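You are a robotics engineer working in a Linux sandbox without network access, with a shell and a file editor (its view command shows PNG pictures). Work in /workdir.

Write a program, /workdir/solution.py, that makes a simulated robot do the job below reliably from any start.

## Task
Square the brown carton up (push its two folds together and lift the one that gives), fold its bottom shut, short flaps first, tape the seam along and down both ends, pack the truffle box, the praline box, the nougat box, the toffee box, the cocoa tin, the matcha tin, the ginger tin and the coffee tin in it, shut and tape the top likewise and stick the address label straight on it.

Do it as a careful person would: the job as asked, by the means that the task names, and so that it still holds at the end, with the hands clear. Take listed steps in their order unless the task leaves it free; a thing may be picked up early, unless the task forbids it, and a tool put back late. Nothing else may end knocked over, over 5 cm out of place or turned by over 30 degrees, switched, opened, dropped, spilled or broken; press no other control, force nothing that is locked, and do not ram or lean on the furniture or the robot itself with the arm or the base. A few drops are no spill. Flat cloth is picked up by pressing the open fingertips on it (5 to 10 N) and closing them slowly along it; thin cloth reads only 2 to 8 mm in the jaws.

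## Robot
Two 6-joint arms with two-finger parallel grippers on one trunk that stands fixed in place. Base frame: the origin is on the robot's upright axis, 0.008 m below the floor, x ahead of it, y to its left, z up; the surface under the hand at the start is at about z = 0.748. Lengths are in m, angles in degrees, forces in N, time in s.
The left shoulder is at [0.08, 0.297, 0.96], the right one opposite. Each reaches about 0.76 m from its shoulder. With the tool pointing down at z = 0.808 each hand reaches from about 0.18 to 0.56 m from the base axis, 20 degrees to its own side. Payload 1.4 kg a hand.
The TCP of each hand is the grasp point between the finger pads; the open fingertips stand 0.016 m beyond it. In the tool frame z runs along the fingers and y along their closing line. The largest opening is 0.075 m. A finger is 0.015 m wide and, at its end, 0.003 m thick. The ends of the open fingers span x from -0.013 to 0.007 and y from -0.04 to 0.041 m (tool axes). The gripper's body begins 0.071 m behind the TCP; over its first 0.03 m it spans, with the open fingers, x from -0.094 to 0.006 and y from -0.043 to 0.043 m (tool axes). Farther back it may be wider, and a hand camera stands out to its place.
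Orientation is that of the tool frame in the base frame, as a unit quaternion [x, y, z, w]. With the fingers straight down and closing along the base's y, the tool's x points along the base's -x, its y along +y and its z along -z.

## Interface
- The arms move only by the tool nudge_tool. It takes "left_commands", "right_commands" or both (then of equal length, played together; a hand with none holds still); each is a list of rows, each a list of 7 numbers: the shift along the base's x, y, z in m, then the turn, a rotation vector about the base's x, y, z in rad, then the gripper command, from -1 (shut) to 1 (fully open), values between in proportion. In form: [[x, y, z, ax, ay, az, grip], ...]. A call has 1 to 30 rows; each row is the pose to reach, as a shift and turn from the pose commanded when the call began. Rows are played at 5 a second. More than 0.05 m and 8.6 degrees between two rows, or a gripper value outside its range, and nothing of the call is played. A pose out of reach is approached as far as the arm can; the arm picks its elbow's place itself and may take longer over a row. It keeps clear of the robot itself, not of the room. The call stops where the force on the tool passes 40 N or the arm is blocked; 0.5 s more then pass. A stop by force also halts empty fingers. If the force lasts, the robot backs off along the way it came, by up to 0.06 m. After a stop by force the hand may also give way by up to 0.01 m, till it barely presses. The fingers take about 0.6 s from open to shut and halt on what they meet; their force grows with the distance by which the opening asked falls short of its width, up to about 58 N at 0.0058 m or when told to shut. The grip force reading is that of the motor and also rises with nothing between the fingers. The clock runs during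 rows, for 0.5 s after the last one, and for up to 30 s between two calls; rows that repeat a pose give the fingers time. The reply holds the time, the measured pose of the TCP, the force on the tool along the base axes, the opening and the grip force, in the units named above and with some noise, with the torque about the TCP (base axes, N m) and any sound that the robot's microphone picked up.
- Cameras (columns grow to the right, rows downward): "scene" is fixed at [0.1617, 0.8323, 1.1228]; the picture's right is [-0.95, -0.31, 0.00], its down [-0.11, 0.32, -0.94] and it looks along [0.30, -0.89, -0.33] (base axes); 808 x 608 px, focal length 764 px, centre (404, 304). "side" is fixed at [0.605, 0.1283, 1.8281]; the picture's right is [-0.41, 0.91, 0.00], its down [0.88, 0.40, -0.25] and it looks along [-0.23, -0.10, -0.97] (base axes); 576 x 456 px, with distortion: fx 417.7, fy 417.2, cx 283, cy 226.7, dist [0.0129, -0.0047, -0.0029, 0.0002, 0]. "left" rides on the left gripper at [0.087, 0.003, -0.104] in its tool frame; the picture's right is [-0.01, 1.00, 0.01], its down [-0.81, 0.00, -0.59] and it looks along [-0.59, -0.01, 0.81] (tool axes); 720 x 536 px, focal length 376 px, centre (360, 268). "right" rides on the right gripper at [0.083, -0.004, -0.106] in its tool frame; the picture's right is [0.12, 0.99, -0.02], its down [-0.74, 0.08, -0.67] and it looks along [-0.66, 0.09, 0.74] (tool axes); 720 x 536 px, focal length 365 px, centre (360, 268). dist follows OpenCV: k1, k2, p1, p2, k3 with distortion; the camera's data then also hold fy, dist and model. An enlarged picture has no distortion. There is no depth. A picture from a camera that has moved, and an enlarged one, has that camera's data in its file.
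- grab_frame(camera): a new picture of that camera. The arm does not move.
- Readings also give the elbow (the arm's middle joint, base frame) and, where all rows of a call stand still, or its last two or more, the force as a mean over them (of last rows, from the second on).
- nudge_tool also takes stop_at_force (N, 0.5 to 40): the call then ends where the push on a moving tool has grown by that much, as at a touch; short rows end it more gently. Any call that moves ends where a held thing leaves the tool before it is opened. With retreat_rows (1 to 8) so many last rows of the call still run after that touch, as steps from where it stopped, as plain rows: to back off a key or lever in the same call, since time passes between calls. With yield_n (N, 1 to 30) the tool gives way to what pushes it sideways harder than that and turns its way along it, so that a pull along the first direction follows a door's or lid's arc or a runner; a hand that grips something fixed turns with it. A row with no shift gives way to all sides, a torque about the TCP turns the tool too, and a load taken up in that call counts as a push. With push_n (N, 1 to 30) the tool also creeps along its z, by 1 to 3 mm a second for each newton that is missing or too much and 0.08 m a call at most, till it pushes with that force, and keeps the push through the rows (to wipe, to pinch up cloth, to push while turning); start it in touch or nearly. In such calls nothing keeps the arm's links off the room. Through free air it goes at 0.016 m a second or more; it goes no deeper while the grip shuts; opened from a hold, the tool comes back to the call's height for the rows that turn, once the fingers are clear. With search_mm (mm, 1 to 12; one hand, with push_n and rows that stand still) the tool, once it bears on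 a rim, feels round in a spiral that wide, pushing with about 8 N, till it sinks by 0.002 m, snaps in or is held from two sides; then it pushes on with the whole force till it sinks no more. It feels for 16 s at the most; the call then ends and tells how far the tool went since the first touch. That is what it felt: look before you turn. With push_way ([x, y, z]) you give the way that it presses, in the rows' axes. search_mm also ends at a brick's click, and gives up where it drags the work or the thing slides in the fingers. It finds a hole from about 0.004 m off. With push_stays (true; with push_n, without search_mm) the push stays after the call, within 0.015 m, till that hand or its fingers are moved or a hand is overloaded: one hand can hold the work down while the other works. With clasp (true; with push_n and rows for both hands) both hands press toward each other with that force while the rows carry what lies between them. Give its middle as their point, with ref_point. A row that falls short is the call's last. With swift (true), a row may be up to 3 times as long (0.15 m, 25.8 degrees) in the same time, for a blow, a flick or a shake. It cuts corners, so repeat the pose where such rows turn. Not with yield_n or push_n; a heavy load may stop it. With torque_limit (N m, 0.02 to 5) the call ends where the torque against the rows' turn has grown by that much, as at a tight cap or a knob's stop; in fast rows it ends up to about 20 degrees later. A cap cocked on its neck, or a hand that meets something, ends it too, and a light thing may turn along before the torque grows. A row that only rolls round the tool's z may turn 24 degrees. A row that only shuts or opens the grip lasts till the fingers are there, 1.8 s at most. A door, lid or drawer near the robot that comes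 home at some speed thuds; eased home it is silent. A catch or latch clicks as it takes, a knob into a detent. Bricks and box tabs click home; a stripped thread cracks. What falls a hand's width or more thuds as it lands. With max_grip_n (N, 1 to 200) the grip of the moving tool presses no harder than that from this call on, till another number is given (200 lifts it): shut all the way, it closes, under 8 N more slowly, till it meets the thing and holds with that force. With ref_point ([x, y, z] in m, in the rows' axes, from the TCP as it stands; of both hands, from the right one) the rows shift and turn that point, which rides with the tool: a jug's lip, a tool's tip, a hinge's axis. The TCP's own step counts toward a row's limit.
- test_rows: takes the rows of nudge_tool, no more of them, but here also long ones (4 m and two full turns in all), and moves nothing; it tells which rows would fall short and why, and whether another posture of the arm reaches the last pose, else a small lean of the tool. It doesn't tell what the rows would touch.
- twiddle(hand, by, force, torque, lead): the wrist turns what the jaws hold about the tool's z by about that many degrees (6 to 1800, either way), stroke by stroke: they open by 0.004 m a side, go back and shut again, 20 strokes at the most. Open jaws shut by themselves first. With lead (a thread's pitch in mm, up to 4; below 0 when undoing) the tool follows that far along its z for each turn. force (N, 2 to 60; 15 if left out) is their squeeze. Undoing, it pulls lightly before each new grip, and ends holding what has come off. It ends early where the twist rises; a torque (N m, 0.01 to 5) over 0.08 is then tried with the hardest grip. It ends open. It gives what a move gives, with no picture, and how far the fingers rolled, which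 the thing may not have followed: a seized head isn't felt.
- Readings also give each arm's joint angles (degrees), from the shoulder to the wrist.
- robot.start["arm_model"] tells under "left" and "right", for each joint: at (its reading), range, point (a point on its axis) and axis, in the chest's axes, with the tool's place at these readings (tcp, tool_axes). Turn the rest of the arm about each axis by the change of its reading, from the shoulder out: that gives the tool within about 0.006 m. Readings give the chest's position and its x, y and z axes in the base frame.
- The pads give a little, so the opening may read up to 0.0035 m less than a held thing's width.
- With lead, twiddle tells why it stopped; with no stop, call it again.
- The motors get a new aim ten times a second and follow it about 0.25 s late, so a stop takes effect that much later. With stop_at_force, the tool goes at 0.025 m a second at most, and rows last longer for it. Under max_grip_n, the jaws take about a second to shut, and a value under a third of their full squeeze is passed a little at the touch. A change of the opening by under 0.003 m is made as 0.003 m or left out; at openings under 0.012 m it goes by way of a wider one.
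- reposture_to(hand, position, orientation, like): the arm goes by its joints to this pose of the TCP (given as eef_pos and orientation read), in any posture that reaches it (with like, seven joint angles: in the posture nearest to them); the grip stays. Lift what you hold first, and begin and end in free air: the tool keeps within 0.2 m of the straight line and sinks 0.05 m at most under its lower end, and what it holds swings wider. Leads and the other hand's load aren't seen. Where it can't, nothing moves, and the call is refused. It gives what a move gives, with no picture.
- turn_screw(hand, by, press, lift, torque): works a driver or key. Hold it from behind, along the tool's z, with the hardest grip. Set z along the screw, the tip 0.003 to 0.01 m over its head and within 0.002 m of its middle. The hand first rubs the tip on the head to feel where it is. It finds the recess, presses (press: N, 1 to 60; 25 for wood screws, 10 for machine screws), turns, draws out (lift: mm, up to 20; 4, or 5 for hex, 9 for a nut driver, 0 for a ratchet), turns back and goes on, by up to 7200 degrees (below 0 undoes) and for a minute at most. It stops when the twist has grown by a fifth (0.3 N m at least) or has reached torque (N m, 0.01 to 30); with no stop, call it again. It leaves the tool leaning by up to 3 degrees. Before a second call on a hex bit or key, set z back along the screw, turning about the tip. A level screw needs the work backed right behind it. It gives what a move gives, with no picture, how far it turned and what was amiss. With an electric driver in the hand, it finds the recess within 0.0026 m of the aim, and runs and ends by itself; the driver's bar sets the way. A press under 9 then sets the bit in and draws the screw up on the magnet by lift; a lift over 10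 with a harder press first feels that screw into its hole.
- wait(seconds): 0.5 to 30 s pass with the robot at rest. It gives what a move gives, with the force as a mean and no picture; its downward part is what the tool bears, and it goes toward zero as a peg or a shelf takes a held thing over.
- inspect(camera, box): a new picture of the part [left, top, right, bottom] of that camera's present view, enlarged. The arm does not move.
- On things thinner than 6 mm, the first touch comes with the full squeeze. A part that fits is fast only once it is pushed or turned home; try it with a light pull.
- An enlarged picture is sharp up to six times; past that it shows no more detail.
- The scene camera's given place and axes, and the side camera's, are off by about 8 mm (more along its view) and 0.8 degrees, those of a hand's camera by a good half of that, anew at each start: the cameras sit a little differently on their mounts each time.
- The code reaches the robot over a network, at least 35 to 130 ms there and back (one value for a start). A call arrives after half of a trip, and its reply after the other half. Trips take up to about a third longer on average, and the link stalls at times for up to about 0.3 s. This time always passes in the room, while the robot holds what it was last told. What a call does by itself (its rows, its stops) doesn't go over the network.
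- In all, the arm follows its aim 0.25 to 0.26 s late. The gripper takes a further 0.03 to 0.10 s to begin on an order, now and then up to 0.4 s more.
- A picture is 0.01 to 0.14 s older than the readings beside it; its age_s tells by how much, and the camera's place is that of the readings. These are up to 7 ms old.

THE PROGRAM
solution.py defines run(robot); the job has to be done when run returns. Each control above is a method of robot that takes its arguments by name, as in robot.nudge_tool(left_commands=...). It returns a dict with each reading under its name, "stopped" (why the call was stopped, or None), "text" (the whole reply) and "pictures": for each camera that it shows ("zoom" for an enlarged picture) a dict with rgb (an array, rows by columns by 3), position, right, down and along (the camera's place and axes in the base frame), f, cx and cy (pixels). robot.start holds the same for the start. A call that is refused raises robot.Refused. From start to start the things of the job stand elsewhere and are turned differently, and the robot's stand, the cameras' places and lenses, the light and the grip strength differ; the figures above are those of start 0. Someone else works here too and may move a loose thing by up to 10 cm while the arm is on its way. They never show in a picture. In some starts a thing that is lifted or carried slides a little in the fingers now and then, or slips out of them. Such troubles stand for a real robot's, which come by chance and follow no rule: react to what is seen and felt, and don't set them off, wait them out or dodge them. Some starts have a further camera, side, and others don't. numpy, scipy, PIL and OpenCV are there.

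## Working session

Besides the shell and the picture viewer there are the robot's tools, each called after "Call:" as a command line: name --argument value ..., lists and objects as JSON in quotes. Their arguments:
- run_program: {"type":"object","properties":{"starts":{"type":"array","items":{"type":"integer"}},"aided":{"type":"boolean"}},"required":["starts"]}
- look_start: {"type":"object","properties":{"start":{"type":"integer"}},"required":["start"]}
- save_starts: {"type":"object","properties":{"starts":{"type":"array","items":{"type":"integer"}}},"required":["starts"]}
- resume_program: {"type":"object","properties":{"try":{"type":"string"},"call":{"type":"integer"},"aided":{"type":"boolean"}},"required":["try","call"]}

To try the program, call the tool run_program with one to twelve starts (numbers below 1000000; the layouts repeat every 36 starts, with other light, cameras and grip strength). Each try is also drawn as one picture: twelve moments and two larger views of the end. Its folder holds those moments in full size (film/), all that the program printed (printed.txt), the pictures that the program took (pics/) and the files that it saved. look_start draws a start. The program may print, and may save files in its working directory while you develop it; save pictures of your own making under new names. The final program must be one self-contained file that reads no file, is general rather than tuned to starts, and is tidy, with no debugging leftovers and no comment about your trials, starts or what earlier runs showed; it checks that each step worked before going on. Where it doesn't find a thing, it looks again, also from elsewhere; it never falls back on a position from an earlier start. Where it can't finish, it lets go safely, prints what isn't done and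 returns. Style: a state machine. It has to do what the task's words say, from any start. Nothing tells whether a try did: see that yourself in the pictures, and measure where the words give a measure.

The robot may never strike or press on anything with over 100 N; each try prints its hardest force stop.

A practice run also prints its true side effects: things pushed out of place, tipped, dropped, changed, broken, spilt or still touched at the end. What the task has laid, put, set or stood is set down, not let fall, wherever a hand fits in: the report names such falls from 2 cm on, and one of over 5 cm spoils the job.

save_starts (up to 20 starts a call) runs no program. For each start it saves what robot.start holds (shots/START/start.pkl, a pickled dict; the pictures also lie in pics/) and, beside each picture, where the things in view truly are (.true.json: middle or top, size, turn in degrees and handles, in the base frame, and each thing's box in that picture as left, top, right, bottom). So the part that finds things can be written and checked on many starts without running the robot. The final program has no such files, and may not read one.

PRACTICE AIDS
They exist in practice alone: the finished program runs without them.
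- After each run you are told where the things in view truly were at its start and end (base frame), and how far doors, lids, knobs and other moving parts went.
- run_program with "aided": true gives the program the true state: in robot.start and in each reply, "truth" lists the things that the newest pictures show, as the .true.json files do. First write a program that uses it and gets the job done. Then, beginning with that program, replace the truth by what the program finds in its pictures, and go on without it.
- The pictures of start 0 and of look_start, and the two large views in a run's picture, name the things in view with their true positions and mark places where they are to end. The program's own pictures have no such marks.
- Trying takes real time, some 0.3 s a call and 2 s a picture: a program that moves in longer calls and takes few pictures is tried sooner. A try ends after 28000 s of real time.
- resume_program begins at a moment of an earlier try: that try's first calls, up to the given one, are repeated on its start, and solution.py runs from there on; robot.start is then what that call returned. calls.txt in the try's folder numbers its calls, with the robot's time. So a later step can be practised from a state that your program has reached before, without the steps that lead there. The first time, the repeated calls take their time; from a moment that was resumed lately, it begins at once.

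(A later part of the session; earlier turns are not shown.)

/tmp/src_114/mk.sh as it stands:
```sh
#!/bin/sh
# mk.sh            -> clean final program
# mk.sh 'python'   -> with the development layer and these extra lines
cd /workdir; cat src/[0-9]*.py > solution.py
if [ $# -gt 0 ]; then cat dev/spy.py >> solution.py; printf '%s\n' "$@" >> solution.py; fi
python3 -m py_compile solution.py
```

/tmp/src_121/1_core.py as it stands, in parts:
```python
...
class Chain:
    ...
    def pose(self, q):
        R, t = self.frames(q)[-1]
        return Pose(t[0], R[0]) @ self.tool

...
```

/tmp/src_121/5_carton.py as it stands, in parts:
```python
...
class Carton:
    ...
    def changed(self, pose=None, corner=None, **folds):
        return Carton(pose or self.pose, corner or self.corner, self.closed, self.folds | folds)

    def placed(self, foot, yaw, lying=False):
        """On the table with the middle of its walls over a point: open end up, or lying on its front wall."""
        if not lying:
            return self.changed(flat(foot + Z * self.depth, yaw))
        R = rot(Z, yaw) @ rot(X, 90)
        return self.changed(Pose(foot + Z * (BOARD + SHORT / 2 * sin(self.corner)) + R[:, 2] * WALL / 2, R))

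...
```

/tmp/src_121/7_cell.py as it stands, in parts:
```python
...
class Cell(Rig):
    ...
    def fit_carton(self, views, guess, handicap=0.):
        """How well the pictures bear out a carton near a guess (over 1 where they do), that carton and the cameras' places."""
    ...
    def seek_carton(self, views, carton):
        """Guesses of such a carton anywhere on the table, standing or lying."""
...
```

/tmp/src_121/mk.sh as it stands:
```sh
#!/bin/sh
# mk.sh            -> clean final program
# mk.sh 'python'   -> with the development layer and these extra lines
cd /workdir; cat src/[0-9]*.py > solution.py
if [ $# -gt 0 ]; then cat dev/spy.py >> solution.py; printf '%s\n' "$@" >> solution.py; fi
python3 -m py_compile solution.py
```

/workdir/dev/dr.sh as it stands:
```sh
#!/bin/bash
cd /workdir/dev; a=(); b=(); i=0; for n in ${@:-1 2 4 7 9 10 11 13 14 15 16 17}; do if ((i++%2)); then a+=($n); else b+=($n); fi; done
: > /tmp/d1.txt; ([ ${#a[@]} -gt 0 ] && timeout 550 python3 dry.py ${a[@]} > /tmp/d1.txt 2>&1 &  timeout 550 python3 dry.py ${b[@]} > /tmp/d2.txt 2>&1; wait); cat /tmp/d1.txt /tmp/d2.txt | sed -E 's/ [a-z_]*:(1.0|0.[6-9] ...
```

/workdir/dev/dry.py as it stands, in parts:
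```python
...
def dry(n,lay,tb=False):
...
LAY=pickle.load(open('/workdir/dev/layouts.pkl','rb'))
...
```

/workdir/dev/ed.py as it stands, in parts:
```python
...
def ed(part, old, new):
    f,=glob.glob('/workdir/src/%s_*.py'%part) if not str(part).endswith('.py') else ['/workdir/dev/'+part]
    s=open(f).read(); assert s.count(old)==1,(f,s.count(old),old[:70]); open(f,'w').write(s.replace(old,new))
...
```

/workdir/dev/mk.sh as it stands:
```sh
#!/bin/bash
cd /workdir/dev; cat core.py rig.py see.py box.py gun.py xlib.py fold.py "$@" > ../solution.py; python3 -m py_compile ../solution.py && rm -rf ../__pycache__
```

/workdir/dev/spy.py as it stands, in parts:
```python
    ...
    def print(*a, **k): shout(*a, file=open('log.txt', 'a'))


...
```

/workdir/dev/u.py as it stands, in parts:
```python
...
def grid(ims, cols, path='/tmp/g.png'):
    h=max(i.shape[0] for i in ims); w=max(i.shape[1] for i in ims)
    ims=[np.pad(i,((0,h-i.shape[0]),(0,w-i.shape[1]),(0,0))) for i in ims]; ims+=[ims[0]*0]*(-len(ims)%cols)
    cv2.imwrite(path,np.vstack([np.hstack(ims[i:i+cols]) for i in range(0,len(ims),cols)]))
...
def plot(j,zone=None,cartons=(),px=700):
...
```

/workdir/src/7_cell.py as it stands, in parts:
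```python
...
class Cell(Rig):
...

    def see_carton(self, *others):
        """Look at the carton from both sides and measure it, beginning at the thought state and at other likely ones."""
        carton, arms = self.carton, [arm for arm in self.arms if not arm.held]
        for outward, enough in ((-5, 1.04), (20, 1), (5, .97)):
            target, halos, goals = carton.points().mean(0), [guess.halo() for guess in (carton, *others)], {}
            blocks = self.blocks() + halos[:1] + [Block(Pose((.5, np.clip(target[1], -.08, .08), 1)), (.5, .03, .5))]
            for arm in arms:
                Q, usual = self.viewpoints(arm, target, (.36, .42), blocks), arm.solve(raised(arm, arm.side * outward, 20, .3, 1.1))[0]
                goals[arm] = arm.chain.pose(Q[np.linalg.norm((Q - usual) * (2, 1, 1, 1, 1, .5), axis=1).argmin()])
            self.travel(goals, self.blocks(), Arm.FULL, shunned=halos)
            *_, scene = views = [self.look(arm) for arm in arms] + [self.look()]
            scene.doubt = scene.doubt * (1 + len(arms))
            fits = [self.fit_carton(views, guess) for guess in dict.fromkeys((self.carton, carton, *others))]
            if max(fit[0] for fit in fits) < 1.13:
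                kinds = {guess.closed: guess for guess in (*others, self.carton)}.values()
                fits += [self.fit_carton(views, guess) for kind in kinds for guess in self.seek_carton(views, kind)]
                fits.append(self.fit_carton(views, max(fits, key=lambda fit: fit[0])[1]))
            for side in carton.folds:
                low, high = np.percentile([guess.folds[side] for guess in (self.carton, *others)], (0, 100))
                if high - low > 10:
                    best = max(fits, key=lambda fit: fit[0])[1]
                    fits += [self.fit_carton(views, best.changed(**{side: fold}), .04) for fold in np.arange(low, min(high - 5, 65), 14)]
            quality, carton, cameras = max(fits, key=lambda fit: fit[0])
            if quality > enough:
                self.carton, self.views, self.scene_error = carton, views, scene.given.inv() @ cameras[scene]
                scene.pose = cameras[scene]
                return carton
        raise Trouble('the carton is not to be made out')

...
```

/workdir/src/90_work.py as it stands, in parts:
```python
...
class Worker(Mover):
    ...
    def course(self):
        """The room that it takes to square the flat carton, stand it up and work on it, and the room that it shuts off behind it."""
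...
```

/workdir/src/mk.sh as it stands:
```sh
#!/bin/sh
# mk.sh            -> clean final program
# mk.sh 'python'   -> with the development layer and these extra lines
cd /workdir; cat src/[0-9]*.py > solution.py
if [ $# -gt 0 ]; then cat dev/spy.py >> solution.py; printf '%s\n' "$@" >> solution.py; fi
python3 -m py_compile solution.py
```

View /tmp/g.png

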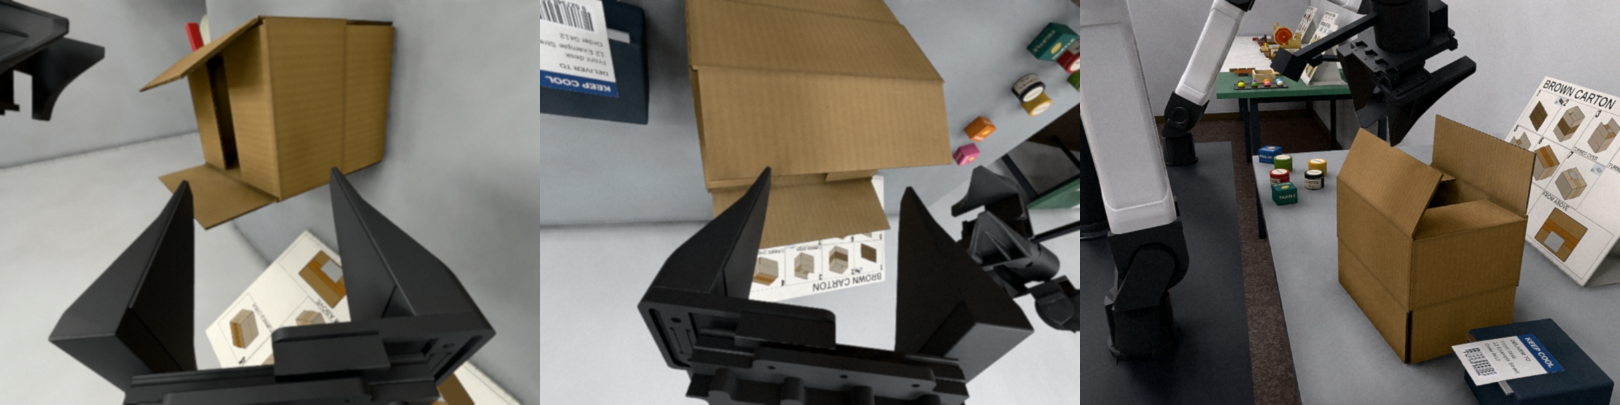

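```bash
cd /workdir; dev/q <<'E'
from ed import *
ed(7,"""            fits = [self.fit_carton(views, guess) for guess in dict.fromkeys((self.carton, carton, *others))]
            if max(fit[0] for fit in fits) < 1.13:
                kinds = {guess.closed: guess for guess in (*others, self.carton)}.values()
                fits += [self.fit_carton(views, guess) for kind in kinds for guess in self.seek_carton(views, kind)]
                fits.append(self.fit_carton(views, max(fits, key=lambda fit: fit[0])[1]))
            for side in carton.folds:
                low, high = np.percentile([guess.folds[side] for guess in (self.carton, *others)], (0, 100))
                if high - low > 10:
                    best = max(fits, key=lambda fit: fit[0])[1]
                    fits += [self.fit_carton(views, best.changed(**{side: fold}), .04) for fold in np.arange(low, min(high - 5, 65), 14)]
            quality, carton, cameras = max(fits, key=lambda fit: fit[0])
""","""            quality, carton, cameras = self.best_carton(views, list(dict.fromkeys((self.carton, carton, *others))))
""")
ed(7,"""    def see_carton(self, *others):""","""    def best_carton(self, views, guesses):
        \"\"\"The best fit from these guesses. While none is good, the carton is tried turned, and sought elsewhere.\"\"\"
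        def best(cartons, *fits, handicap=0.):
            return max([*fits, *(self.fit_carton(views, carton, handicap) for carton in cartons)], key=lambda fit: fit[0])

        def turned(carton):
            return [carton.placed(carton.foot, carton.pose.yaw + turn, carton.lying) for turn in (0, -25, 25, -50, 50)]

        def elsewhere():
            return [carton for kind in {guess.closed: guess for guess in guesses[::-1]}.values() for carton in self.seek_carton(views, kind)]

        fit = best(guesses)
        for more in (lambda: turned(guesses[0]), elsewhere, lambda: turned(fit[1])):
            if fit[0] < 1.13:
                fit = best(more(), fit)
        for side in fit[1].folds:
            low, high = np.percentile([guess.folds[side] for guess in guesses], (0, 100))
            if high - low > 10:
                fit = best([fit[1].changed(**{side: fold}) for fold in np.arange(low, min(high - 5, 65), 14)], fit, handicap=.04)
        return fit

    def see_carton(self, *others):""")
E
grep -n "def placed" -A10 src/5_carton.py; sed -n 1,31p src/1_core.py; grep -n "^ROBOT" -A6 src/1_core.py; grep -n "^CELLS" -B3 -A3 src/3_see.py; grep -n "^class Table" -A40 src/4_things.py
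```

```text
20:    def placed(self, foot, yaw, lying=False):
21-        """On the table with the middle of its walls over a point: open end up, or lying on its front wall."""
22-        if not lying:
23-            return self.changed(flat(foot + Z * self.depth, yaw))
24-        R = rot(Z, yaw) @ rot(X, 90)
25-        return self.changed(Pose(foot + Z * (BOARD + SHORT / 2 * sin(self.corner)) + R[:, 2] * WALL / 2, R))
26-
27-    def facing(self, yaw):
28-        """The same standing carton, with its walls named so that its frame is turned about this far."""
29-        if abs(wrap(self.pose.yaw - yaw)) < 90:
30-            return self
import math
import re
from collections import Counter
from contextlib import suppress
from copy import copy
from functools import cache, cached_property
from itertools import product, takewhile

import numpy as np
import cv2
from scipy.spatial.transform import Rotation

X, Y, Z = np.eye(3)


# ---------------------------------------------------------------- geometry

def vec(*a):
    return np.array(a, float)


def norm(v):
    return float(np.linalg.norm(v))


def unit(v):
    return np.asarray(v, float) / norm(v)


def sin(deg):
    return math.sin(math.radians(deg))
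228:ROBOT = [Block(Pose(middle), half) for middle, half in (
229-    ((.02, 0, .62), (.135, .49, .275)), ((.06, .3, .94), (.055, .06, .05)), ((.06, -.3, .94), (.055, .06, .05)),
230-    ((-.03, 0, 1.2), (.035, .04, .5)), ((-.03, 0, 1.56), (.12, .12, .1)))]
231-
232-
233-def gap_between(a, b):
234-    """Least gap between two sets of balls, row by row."""
105-# ---------------------------------------------------------------- seeking things on the table
106-
107-CELL = .005
108:CELLS = np.moveaxis(np.mgrid[20:220, -180:160, :1][..., 0], 0, -1) * CELL
109-
110-
111-def votes(views, colour, height):
5:class Table:
6-    """The table top, with its frame at the near left corner."""
7-    WIDTH = 1.275
8-
9-    def __init__(self, views, height):
10-        dark, w = votes(views, DARK, height), self.WIDTH
11-        edges = [np.vstack([line((-d, 0), (-d, -w)), line((0, d), (.25, d)), line((0, -w - d), (.25, -w - d))]) for d in (.01, -.01)]
12-        place, yaw, self.score = seek([(dark, edges[0], 1), (dark, edges[1], -1)], range(-15, 16))
13-        self.z, self.pose = height, flat(place + Z * height, yaw)
14-
15-    def inside(self, points):
16-        """How far points lie within the edges."""
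17-        x, y, _ = np.moveaxis(self.pose.inv() @ points, -1, 0)
18-        return np.minimum(x, np.minimum(-y, y + self.WIDTH))
19-
20-    def blocks(self, sunk=0):
21-        return [Block(self.pose @ Pose((.4, -self.WIDTH / 2, -.1 - sunk)), (.41, self.WIDTH / 2 + .01, .1))]
22-
23-
24-class Thing:
25-    """Something that stands upright, with its frame at its foot."""
26-    SURE, BORNE_OUT, TURN = .65, .33, 4
27-
28-    def __init__(self, name):
29-        self.name, self.pose, self.upset = name, None, False
30-
31-    def find(self, views, height, allowed):
32-        """Seek it all over the allowed part of the table."""
33-        place, yaw, score = seek(self.probes(lambda colour, z: votes(views, colour, height + z)), self.YAWS, allowed)
34-        return score > self.SURE and self.refine(views, flat(place + Z * height, yaw))
35-
36-    def refine(self, views, guess):
37-        """Measure it near a guess. Tells how well the pictures bear it out: 0 if it is not there."""
38-        fit = Fit(lambda x: self.solids(flat(x[:3], x[3])), [*guess.p, guess.yaw], (.01, .01, .0015, self.TURN), views, step=6)
39-        there = fit.share > self.BORNE_OUT and fit.count > 12
40-        if there:
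41-            self.pose = flat(fit.x[:3], fit.x[3])
42-        return fit.share * there
43-
44-    def balls(self, pose):
45-        return np.column_stack([pose @ self.BALLS[:, :3], self.BALLS[:, 3]])
```

```bash
cd /workdir; src/mk.sh; cat dev/dry.py; sed -n 249,290p dev/u.py; ls runs | grep start23$; ls shots/23/pics
```

```text
"""Dry run: ideal robot, beliefs are true."""
from u import *
import u, traceback
class Fake:
    class Refused(Exception): pass
    def __init__(s,n):
        s.start=dict(start_of(n)); s.t=0
        s.P={h:Pose(s.start[h+'_eef_pos'],Rotation.from_quat(s.start[h+'_orientation']).as_matrix()) for h in ('left','right')}; s.w={h:.075 for h in s.P}
    def nudge_tool(s,**k):
        r=dict(stopped=None,text='heard: rip')
        for h in s.P:
            if h+'_commands' in k:
                c=k[h+'_commands'][-1]; n=len(k[h+'_commands'])
                s.P[h]=Pose(s.P[h].p+c[:3],expm(c[3:6])@s.P[h].R); s.w[h]=(c[6]+1)/2*.075
            r.update({h+'_eef_pos':s.P[h].p,h+'_orientation':Rotation.from_matrix(s.P[h].R).as_quat(),h+'_ft_force':np.zeros(3),h+'_gripper_width':max(s.w[h],s.job.want.get(h,0)),h+'_gripper_force':0})
        s.t+=n*.2+.7
        return r
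STIFFNESS[:]=1e6
Label.refine=lambda s,v,g: setattr(s,"pose",g) or True
class Dry(Job):
    def __init__(s,n,lay):
        s.want={}; f=Fake(n); f.job=s; super().__init__(f); s.lay=lay; s.out=[]
    def calibrate(s):
        L=s.lay; s.table=Table.__new__(Table); s.table.pose=flat(*L['table']); s.table.z=L['carton'][2]
        s.carton=Carton(corner=2).placed(L['carton'][:3],L['carton'][3],True); return []
    def peer(s,arm=None): return s.look(arm)
    def find(s,t,views,*a): t.pose=flat((*s.lay[t.name.replace('tape ','').replace('label ','')][0][:2],s.table.z),s.lay[t.name.replace('tape ','').replace('label ','')][1]); return True
    def relocate(s,t,arm,g): t.pose=g; s.want.clear(); s.out.append('D'); return True
    def bare_spots(s): return 0
    def review_goods(s): list(s.tour(s.left,np.mean([g.pose.p for g in s.goods],0)))
    def look(s,arm=None):
        s.robot.t+=2; v=View.__new__(View); v.doubt=0; v.given=v.pose=Pose(); return v
    def fit_carton(s,views,guess,*a): return (1.3 if guess is s.carton else .5),guess,{v:Pose() for v in views}
    def confirm(s,t,arm):
        if t is not s.feeder and s.state!='return_gun' or t is s.gun and norm(t.pose.p-s.gun_home.p)>.01: s.want[arm.name]=.046 if isinstance(t,Good) else .02
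        return Pose()
    def nudge_gun(s):
        s.gun.refine=lambda *a: True; s.out.append('N'); super().nudge_gun(); s.want.clear()
    def release(s,arm,o): s.want.pop(arm.name,0); super().release(arm,o)
    def approach(s,*steps,**k):
        s.low=min([s.low]+[st.merit for st in steps]); super().approach(*steps,**k)
    def shift_good(s,g,*a): s.out.append('g'); super().shift_good(g,*a)
    def turn_gun(s,*a): super().turn_gun(*a); s.out.append('GUN%d(%.2f,%.2f,%.0f)'%(s.gun_turned,*s.gun.pose.p[:2],s.gun.pose.yaw))
    def slide(s,g): super().slide(g); s.out.append('S(%.2f,%.2f,%.0f)'%(*g.foot[:2],g.pose.yaw))
    def see_roller(s): return Z
    def carry_toward(s,*t): super().carry_toward(*t); s.out.append('C(%.2f,%.2f,%.0f)'%(*s.carton.pose.p[:2],s.carton.pose.yaw))
def dry(n,lay,tb=False):
    j=Dry(n%100,lay); t0=time.time(); last=None
    try:
        while j.state:
            if j.state!=last: j.low=1; t1=time.time(); last=j.state; k=0
            j.state=getattr(j,j.state)(); k+=1
            check(k<25,'loop')
            if j.state!=last: j.out.append('%s:%.1f'%(last,j.low)+('/%.0fs'%(time.time()-t1) if time.time()-t1>3 else ''))
        r='ok'
    except Trouble as e:
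        r='FAIL %s: %s @%s'%(j.state,e,[f.name for f in traceback.extract_tb(e.__traceback__)][2:-1])
    print(n,r,'cpu %.0f sim %.0f'%(time.time()-t0,j.robot.t),' '.join(j.out),flush=True)
    return j
LAY=pickle.load(open('/workdir/dev/layouts.pkl','rb'))
if __name__=='__main__':
    for n in map(int,sys.argv[1:]) if sys.argv[1:] else LAY: dry(n,LAY[n])
def run_of(n): return '%d_%d'%(114 if n<26 else 116,n)
def surveyed(run):
    """job after the survey and its calibrated survey views"""
    d='/workdir/runs/%s_start%s/'%tuple(run.split('_')); j=state(run,int(open(d+'index.txt').readline().split()[0]))
    V=[view(run,k) for k in sorted((f[:-4] for f in os.listdir(d+'v') if int(f[:-5])<=43),key=lambda k:int(k[:-1]))]
    for v in V:
        v.arm=v.arm and getattr(j,v.arm); v.pose=v.arm.camera(v.read_q,v.mount) if v.arm else v.given@j.scene_error
    return j,V
def topview(V,z):
    tot,cnt=0,1e-3
    for v in V:
        P=CELLS+Z*z; px=v.project(P); s=v.shows(P,px)[...,None]; tot=tot+v.colours(px)*s; cnt=cnt+s
    return np.clip(tot/cnt*150,0,255).astype(np.uint8)[::-1,::-1,::-1].copy()
def true_of(n):
    T={}
    for m in (n%36,n%36+36):
        for f in glob.glob('/workdir/shots/%d/pics/*.true.json'%m):
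            for t in json.load(open(f))['things']: T.setdefault(t['name'],t)
    return T
def plot(j,zone=None,cartons=(),px=700):
    im=np.full((int(1.15*px),int(1.7*px),3),60,np.uint8)
    def P(p): p=np.atleast_2d(p); return np.round(np.column_stack([(.8-p[:,1])*px,(.95-p[:,0])*px])).astype(np.int32)
    def blk(b,c,t=-1):
        h=cv2.convexHull(P(b.pose@(np.array(list(product((1,-1),repeat=3)))*b.half)))
        cv2.fillPoly(im,[h],c) if t<0 else cv2.polylines(im,[h],True,c,t)
    blk(j.table.blocks()[0],(170,170,170))
    if zone is not None:
        for b in zone[zone[:,2]-zone[:,3]<j.table.z+.08]: cv2.circle(im,tuple(P(b[:3])[0].tolist()),max(int(b[3]*px),1),(150,200,230),-1)
    for b in j.fixed()[1:]: blk(b,(120,80,40))
    for t in j.loose():
        for b in t.blocks(): blk(b,(0,0,220) if t is j.gun else (0,150,0))
    for i,c in enumerate([j.carton,*cartons]): cv2.polylines(im,[cv2.convexHull(P(c.points()))],True,(20,70,130) if not i else (200,0,200),2 if not i else 1)
    for b in ROBOT[:4]: blk(b,(0,0,0),1)
    return im
114_start23
118_start23
000_left.json
000_left.png
000_left.true.json
000_right.json
000_right.png
000_right.true.json
000_scene.json
000_scene.png
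000_scene.true.json
000_side.json
000_side.png
000_side.true.json
```

Call:
look_start --start 23

```text
time: 0.0
left_eef_pos: [0.2917, 0.4184, 0.9876]
left_orientation: [0.0, 1.0, 0.005, 0.002]
left_ft_force: [-0.2, -0.8, 1.1]
left_torque: [-0.02, 0.0, 0.03]
left_gripper_width: 0.0749
left_gripper_force: 0.0
left_joint angles: [-23.0, 5.7, 0.0, 96.9, 77.0, 90.5, -23.0]
left_elbow: [0.102, 0.3179, 1.2228]
right_eef_pos: [0.3059, -0.2975, 0.9877]
right_orientation: [-0.004, 1.0, 0.004, 0.001]
right_ft_force: [-0.2, 0.3, 0.7]
right_torque: [0.02, -0.03, 0.02]
right_gripper_width: 0.0749
right_gripper_force: 0.1
right_joint angles: [0.3, 3.7, 0.0, 99.0, 77.2, 89.5, -0.2]
right_elbow: [0.0969, -0.3002, 1.2229]
chest position: [-0.0, 0.0001, 0.9599]
chest axes: [[1.0, 0.0, 0.0], [0.0, 1.0, 0.0], [0.0, 0.0, 1.0]]
pictures: runs/122_start23/pics/000_scene.png, runs/122_start23/pics/000_right.png, runs/122_start23/pics/000_left.png, runs/122_start23/pics/000_side.png
```

```bash
cd /workdir; dev/q <<'E'
from dry import *
j=dry(23,LAY[23])
P=[cv2.imread('/workdir/runs/122_start23/pics/000_%s.png'%k) for k in ('scene','side')]
im=plot(j,j.course(),j.places)
grid([P[0],cv2.resize(P[1],None,fx=1.33,fy=1.33),cv2.resize(im,None,fx=.68,fy=.68)],2)
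print(LAY[23])
E
```

```text
23 FAIL prepare: there is no room to put the matcha tin aside @['make_room', 'shift_good', 'shift_good', 'set_good_aside'] cpu 15 sim 131 survey:1.0 g g g g g g D g g
{'table': (array([0.49 , 0.36 , 0.748]), -38.0), 'carton': array([   0.267,   -0.238,    0.748, -126.273]), 'card': (array([ 0.486, -0.413,  0.75 ]), -37.90249139246748), 'feeder': (array([ 0.033, -0.586,  0.748]), -38.0), 'truffle box': (array([0.697, 0.022, 0.748]), 68.13945203241757), 'praline box': (array([ 0.499, -0.205,  0.746]), 3.410666364877137), 'nougat box': (array([0.611, 0.031, 0.747]), 27.182013566843032), 'toffee box': (array([0.445, 0.097, 0.748]), 41.54983346566437), 'cocoa tin': (array([0.51 , 0.171, 0.747]), 2.1615381873145982), 'matcha tin': (array([ 0.577, -0.181,  0.747]), -0.5717154778107131), 'ginger tin': (array([ 0.495, -0.072,  0.747]), -2.330490022420605), 'coffee tin': (array([0.405, 0.158, 0.748]), -1.052000563798668), 'gun': (array([ 0.115, -0.47 ,  0.748]), -23.0)}
```

View /tmp/g.png

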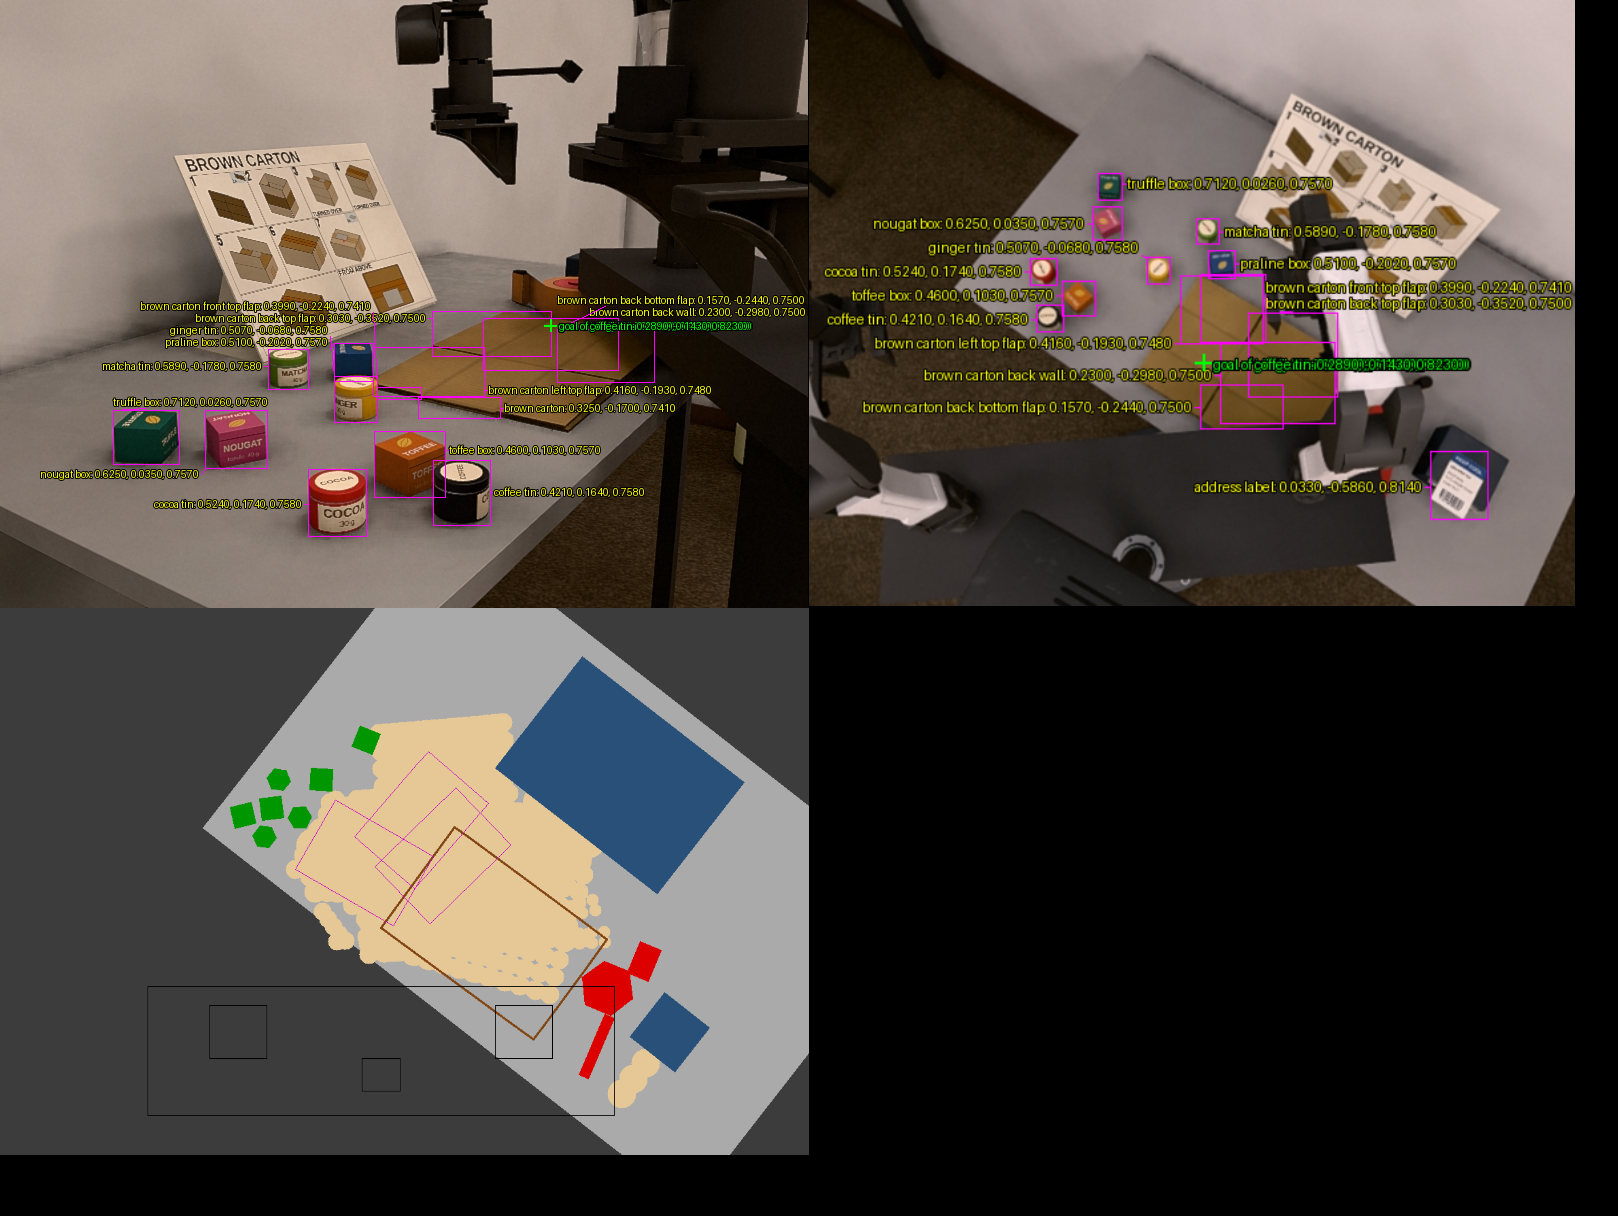

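```bash
cd /workdir; dev/dr.sh 0 24 | cut -c1-150; src/mk.sh "def UNTIL(job): return sum(job.failures.values())>14 or max(job.failures.values(),default=0)>4 or job.n>2000"
```

```text
24 ok cpu 30 sim 1728 g g GUN1(.25,-.67,-4) g g prepare:.3/8s C(.43,-.13,-46) stand:.5 g g S(.43,-.13,-76) turn_over:.4/5s C(.40,.04,-96) C(.42,.05,-1
0 ok cpu 46 sim 1616 g g N D GUN1(.55,-.55,-92)/22s S(.43,-.01,-89) C(.38,-.01,-89) C(.43,-.13,-46) stand:.5 g S(.43,-.13,-76) turn_over:.4/7s C(.42,.
```

Call:
run_program --starts '[396,397,398,399,400,401,402,403,404,405,407,408]' --aided true

```text
start 396: the program ran to its end; ended at 1813 s after 1100 calls; force stops 0; side effects: none; picture: runs/123_start396/film.png
truly, at the start (base frame, m): brown carton middle [0.387, 0.045, 0.749], turned -89.0 degrees; truffle box middle [0.423, 0.256, 0.766], turned -152.0 degrees; brown carton inside top [0.343, 0.044, 0.831], turned -89.0 degrees; praline box middle [0.329, 0.382, 0.766], turned 79.0 degrees; nougat box middle [0.602, 0.26, 0.766], turned 83.0 degrees; toffee box middle [0.51, 0.197, 0.766], turned -107.0 degrees; cocoa tin middle [0.322, 0.272, 0.766], turned 84.0 degrees; matcha tin middle [0.476, 0.336, 0.766], turned -6.0 degrees; ginger tin middle [0.392, 0.38, 0.766], turned 173.0 degrees; coffee tin middle [0.311, 0.206, 0.766], turned 79.0 degrees; address label middle [0.366, -0.559, 0.823], turned -68.0 degrees; brown carton front bottom flap middle [0.296, 0.043, 0.749], turned to 0.0 degrees (shut 90.0, open 0.0); brown carton left bottom flap middle [0.299, 0.078, 0.756], turned to 0.0 degrees (shut 90.0, open 0.0); brown carton back bottom flap middle [0.3, -0.117, 0.759], turned to 0.0 degrees (shut 90.0, open 0.0); brown carton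 left wall middle [0.387, 0.08, 0.756], turned to 2.0 degrees (shut 90.0, open 0.0); brown carton right bottom flap middle [0.305, -0.152, 0.752], turned to -0.0 degrees (shut 90.0, open 0.0)
truly, at the end (base frame, m): brown carton middle [0.493, -0.101, 0.8], turned -50.0 degrees; truffle box middle [0.403, -0.21, 0.771], turned 130.0 degrees; brown carton inside top [0.43, -0.154, 0.756], turned -50.0 degrees; praline box middle [0.371, -0.172, 0.772], turned -140.0 degrees; nougat box middle [0.491, -0.139, 0.772], turned -49.0 degrees; toffee box middle [0.459, -0.101, 0.771], turned -50.0 degrees; cocoa tin middle [0.414, -0.138, 0.772], turned -149.0 degrees; matcha tin middle [0.464, -0.131, 0.808], turned -140.0 degrees; ginger tin middle [0.45, -0.173, 0.772], turned 120.0 degrees; coffee tin middle [0.404, -0.189, 0.808], turned 131.0 degrees; address label middle [0.461, -0.137, 0.853], turned 40.0 degrees; red tape gun middle [0.362, -0.359, 0.777], turned -26.0 degrees; label feeder middle [0.396, -0.546, 0.785], turned -68.0 degrees; brown carton back top flap middle [0.402, -0.184, 0.851], turned to 90.1 degrees (shut 90.0, open 0.0); brown carton back wall middle [0.371, -0.21, 0.8], turned to 92.3 degrees (shut 90.0, open 0.0); brown carton right top flap middle [0.479, -0.216, 0.847], turned to 90.3 degrees (shut 90.0, open 0.0)
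truly, parts that move: brown carton front bottom flap turns from 90 (shut) to 0 (open) degrees: 0 at the start, -0.8 to 90.3 on the way, 90 at the end; brown carton left bottom flap turns from 90 (shut) to 0 (open) degrees: 0 at the start, -0.3 to 158.7 on the way, 89.7 at the end; brown carton back bottom flap turns from 90 (shut) to 0 (open) degrees: 0 at the start, -16.5 to 90.3 on the way, 90 at the end; brown carton left wall turns from 90 (shut) to 0 (open) degrees: 2 at the start, 2 to 135 on the way, 87.7 at the end; brown carton right bottom flap turns from 90 (shut) to 0 (open) degrees: -0 at the start, -0.1 to 156.5 on the way, 89.7 at the end; brown carton back wall turns from 90 (shut) to 0 (open) degrees: 178 at the start, 85 to 178 on the way, 92.3 at the end; brown carton right wall turns from 90 (shut) to 0 (open) degrees: 2 at the start, 2 to 129.2 on the way, 87.7 at the end; brown carton back top flap turns from 90 (shut) to 0 (open) degrees: 0 at the start, -9.2 to 90.3 on the way, 90.1 at the end
done 7 {('return_gun', 7, 8): 2} 1100

start 397: the program ran to its end; ended at 1855 s after 1078 calls; force stops 0; side effects: none; picture: runs/123_start397/film.png
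truly, at the start (base frame, m): brown carton middle [0.449, 0.033, 0.741], turned -77.0 degrees; truffle box middle [0.644, 0.073, 0.757], turned 122.0 degrees; brown carton inside top [0.406, 0.023, 0.823], turned -77.0 degrees; praline box middle [0.416, 0.324, 0.757], turned 47.0 degrees; nougat box middle [0.547, 0.418, 0.757], turned -84.0 degrees; toffee box middle [0.671, 0.206, 0.757], turned -5.0 degrees; cocoa tin middle [0.755, 0.239, 0.758], turned -164.0 degrees; matcha tin middle [0.541, 0.311, 0.758], turned -94.0 degrees; ginger tin middle [0.357, 0.407, 0.758], turned -153.0 degrees; coffee tin middle [0.512, 0.193, 0.758], turned 143.0 degrees; address label middle [0.443, -0.511, 0.814], turned -115.0 degrees; label feeder middle [0.473, -0.525, 0.777], turned -115.0 degrees; red tape gun middle [0.495, -0.345, 0.768], turned -4.0 degrees; brown carton right bottom flap middle [0.407, -0.177, 0.744], turned to -0.0 degrees (shut 90.0, open 0.0); brown carton back bottom flap middle [0.395, -0.143, 0.751], turned to 0.0 degrees (shut 90.0, open 0.0); brown carton back wall middle [0.484, -0.123, 0.751], turned to 178.0 degrees (shut 90.0, open 0.0)
truly, at the end (base frame, m): brown carton middle [0.422, -0.181, 0.792], turned 133.0 degrees; truffle box middle [0.424, -0.147, 0.763], turned -137.0 degrees; brown carton inside top [0.482, -0.126, 0.747], turned 133.0 degrees; praline box middle [0.504, -0.067, 0.763], turned 134.0 degrees; nougat box middle [0.458, -0.183, 0.763], turned -137.0 degrees; toffee box middle [0.537, -0.103, 0.763], turned -136.0 degrees; cocoa tin middle [0.464, -0.108, 0.763], turned -36.0 degrees; matcha tin middle [0.455, -0.157, 0.8], turned -90.0 degrees; ginger tin middle [0.5, -0.142, 0.764], turned 159.0 degrees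; coffee tin middle [0.516, -0.099, 0.8], turned 78.0 degrees; address label middle [0.451, -0.156, 0.844], turned 42.0 degrees; label feeder middle [0.473, -0.525, 0.777], turned -115.0 degrees; red tape gun middle [0.492, -0.349, 0.768], turned -4.0 degrees; brown carton front top flap middle [0.452, -0.154, 0.842], turned to 90.3 degrees (shut 90.0, open 0.0); brown carton left top flap middle [0.531, -0.18, 0.835], turned to 95.3 degrees (shut 90.0, open 0.0); brown carton left wall middle [0.559, -0.209, 0.792], turned to 87.6 degrees (shut 90.0, open 0.0)
truly, parts that move: brown carton right bottom flap turns from 90 (shut) to 0 (open) degrees: -0 at the start, -0.5 to 160 on the way, 89.7 at the end; brown carton back bottom flap turns from 90 (shut) to 0 (open) degrees: 0 at the start, -12 to 90.3 on the way, 90 at the end; brown carton back wall turns from 90 (shut) to 0 (open) degrees: 178 at the start, 85.1 to 178 on the way, 92.4 at the end; brown carton front bottom flap turns from 90 (shut) to 0 (open) degrees: 0 at the start, -0.6 to 90.3 on the way, 90 at the end; brown carton left bottom flap turns from 90 (shut) to 0 (open) degrees: 0 at the start, -0.2 to 158.9 on the way, 89.7 at the end; brown carton left wall turns from 90 (shut) to 0 (open) degrees: 2 at the start, 2 to 128.7 on the way, 87.6 at the end; brown carton left top flap turns from 90 (shut) to 0 (open) degrees: 0 at the start, -1.1 to 163.4 on the way, 95.3 at the end; brown carton right wall turns from 90 (shut) to 0 (open) degrees: 2 at the start, 2 to 135 on the way, 87.6 at the end
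done 7 {('pack', 3, 5): 1} 1078

start 398: the program ran to its end; ended at 1769 s after 1092 calls; force stops 0; side effects: none; picture: runs/123_start398/film.png
truly, at the start (base frame, m): brown carton middle [0.457, 0.132, 0.733], turned -83.0 degrees; truffle box middle [0.674, 0.479, 0.749], turned -23.0 degrees; brown carton inside top [0.413, 0.126, 0.814], turned -83.0 degrees; praline box middle [0.463, 0.288, 0.749], turned -113.0 degrees; nougat box middle [0.532, 0.505, 0.749], turned -26.0 degrees; toffee box middle [0.516, 0.361, 0.749], turned 90.0 degrees; cocoa tin middle [0.671, 0.202, 0.749], turned 92.0 degrees; matcha tin middle [0.431, 0.429, 0.749], turned -12.0 degrees; ginger tin middle [0.613, 0.378, 0.749], turned 166.0 degrees; coffee tin middle [0.773, 0.273, 0.749], turned 63.0 degrees; address label middle [0.428, -0.443, 0.806], turned -114.0 degrees; brown carton back bottom flap middle [0.387, -0.038, 0.742], turned to 0.0 degrees (shut 90.0, open 0.0); brown carton front bottom flap middle [0.367, 0.12, 0.733], turned to 0.0 degrees (shut 90.0, open 0.0); brown carton left bottom flap middle [0.366, 0.156, 0.739], turned to 0.0 degrees (shut 90.0, open 0.0); brown carton back wall middle [0.478, -0.026, 0.742], turned to 178.0 degrees (shut 90.0, open 0.0); brown carton left wall middle [0.453, 0.167, 0.739], turned to 2.0 degrees (shut 90.0, open 0.0)
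truly, at the end (base frame, m): brown carton middle [0.533, -0.025, 0.783], turned -61.0 degrees; truffle box middle [0.501, -0.018, 0.755], turned 30.0 degrees; brown carton inside top [0.462, -0.065, 0.739], turned -61.0 degrees; praline box middle [0.402, -0.072, 0.755], turned -61.0 degrees; nougat box middle [0.425, -0.116, 0.755], turned -151.0 degrees; toffee box middle [0.525, -0.062, 0.755], turned -60.0 degrees; cocoa tin middle [0.5, -0.046, 0.791], turned 4.0 degrees; matcha tin middle [0.476, -0.088, 0.755], turned -72.0 degrees; ginger tin middle [0.452, -0.045, 0.755], turned -79.0 degrees; coffee tin middle [0.431, -0.091, 0.791], turned 105.0 degrees; address label middle [0.424, -0.084, 0.836], turned 30.0 degrees; label feeder middle [0.457, -0.456, 0.768], turned -115.0 degrees; red tape gun middle [0.478, -0.268, 0.76], turned -19.0 degrees; brown carton right top flap middle [0.499, -0.135, 0.826], turned to 95.5 degrees (shut 90.0, open 0.0); brown carton back wall middle [0.393, -0.11, 0.783], turned to 92.4 degrees (shut 90.0, open 0.0); brown carton back top flap middle [0.429, -0.09, 0.834], turned to 90.3 degrees (shut 90.0, open 0.0)
truly, parts that move: brown carton back bottom flap turns from 90 (shut) to 0 (open) degrees: 0 at the start, -13.4 to 90.3 on the way, 90 at the end; brown carton front bottom flap turns from 90 (shut) to 0 (open) degrees: 0 at the start, -0.9 to 90.3 on the way, 90 at the end; brown carton left bottom flap turns from 90 (shut) to 0 (open) degrees: 0 at the start, -0.1 to 156.7 on the way, 89.7 at the end; brown carton back wall turns from 90 (shut) to 0 (open) degrees: 178 at the start, 76 to 178 on the way, 92.4 at the end; brown carton left wall turns from 90 (shut) to 0 (open) degrees: 2 at the start, 2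 to 128.3 on the way, 87.6 at the end; brown carton back top flap turns from 90 (shut) to 0 (open) degrees: 0 at the start, 0 to 90.4 on the way, 90.3 at the end; brown carton right bottom flap turns from 90 (shut) to 0 (open) degrees: -0 at the start, -0.3 to 160.5 on the way, 89.7 at the end; brown carton right wall turns from 90 (shut) to 0 (open) degrees: 2 at the start, 2 to 134.9 on the way, 87.6 at the end
done 7 {} 1092

start 399: the program ran to its end; ended at 1664 s after 1004 calls; force stops 0; side effects: none; picture: runs/123_start399/film.png
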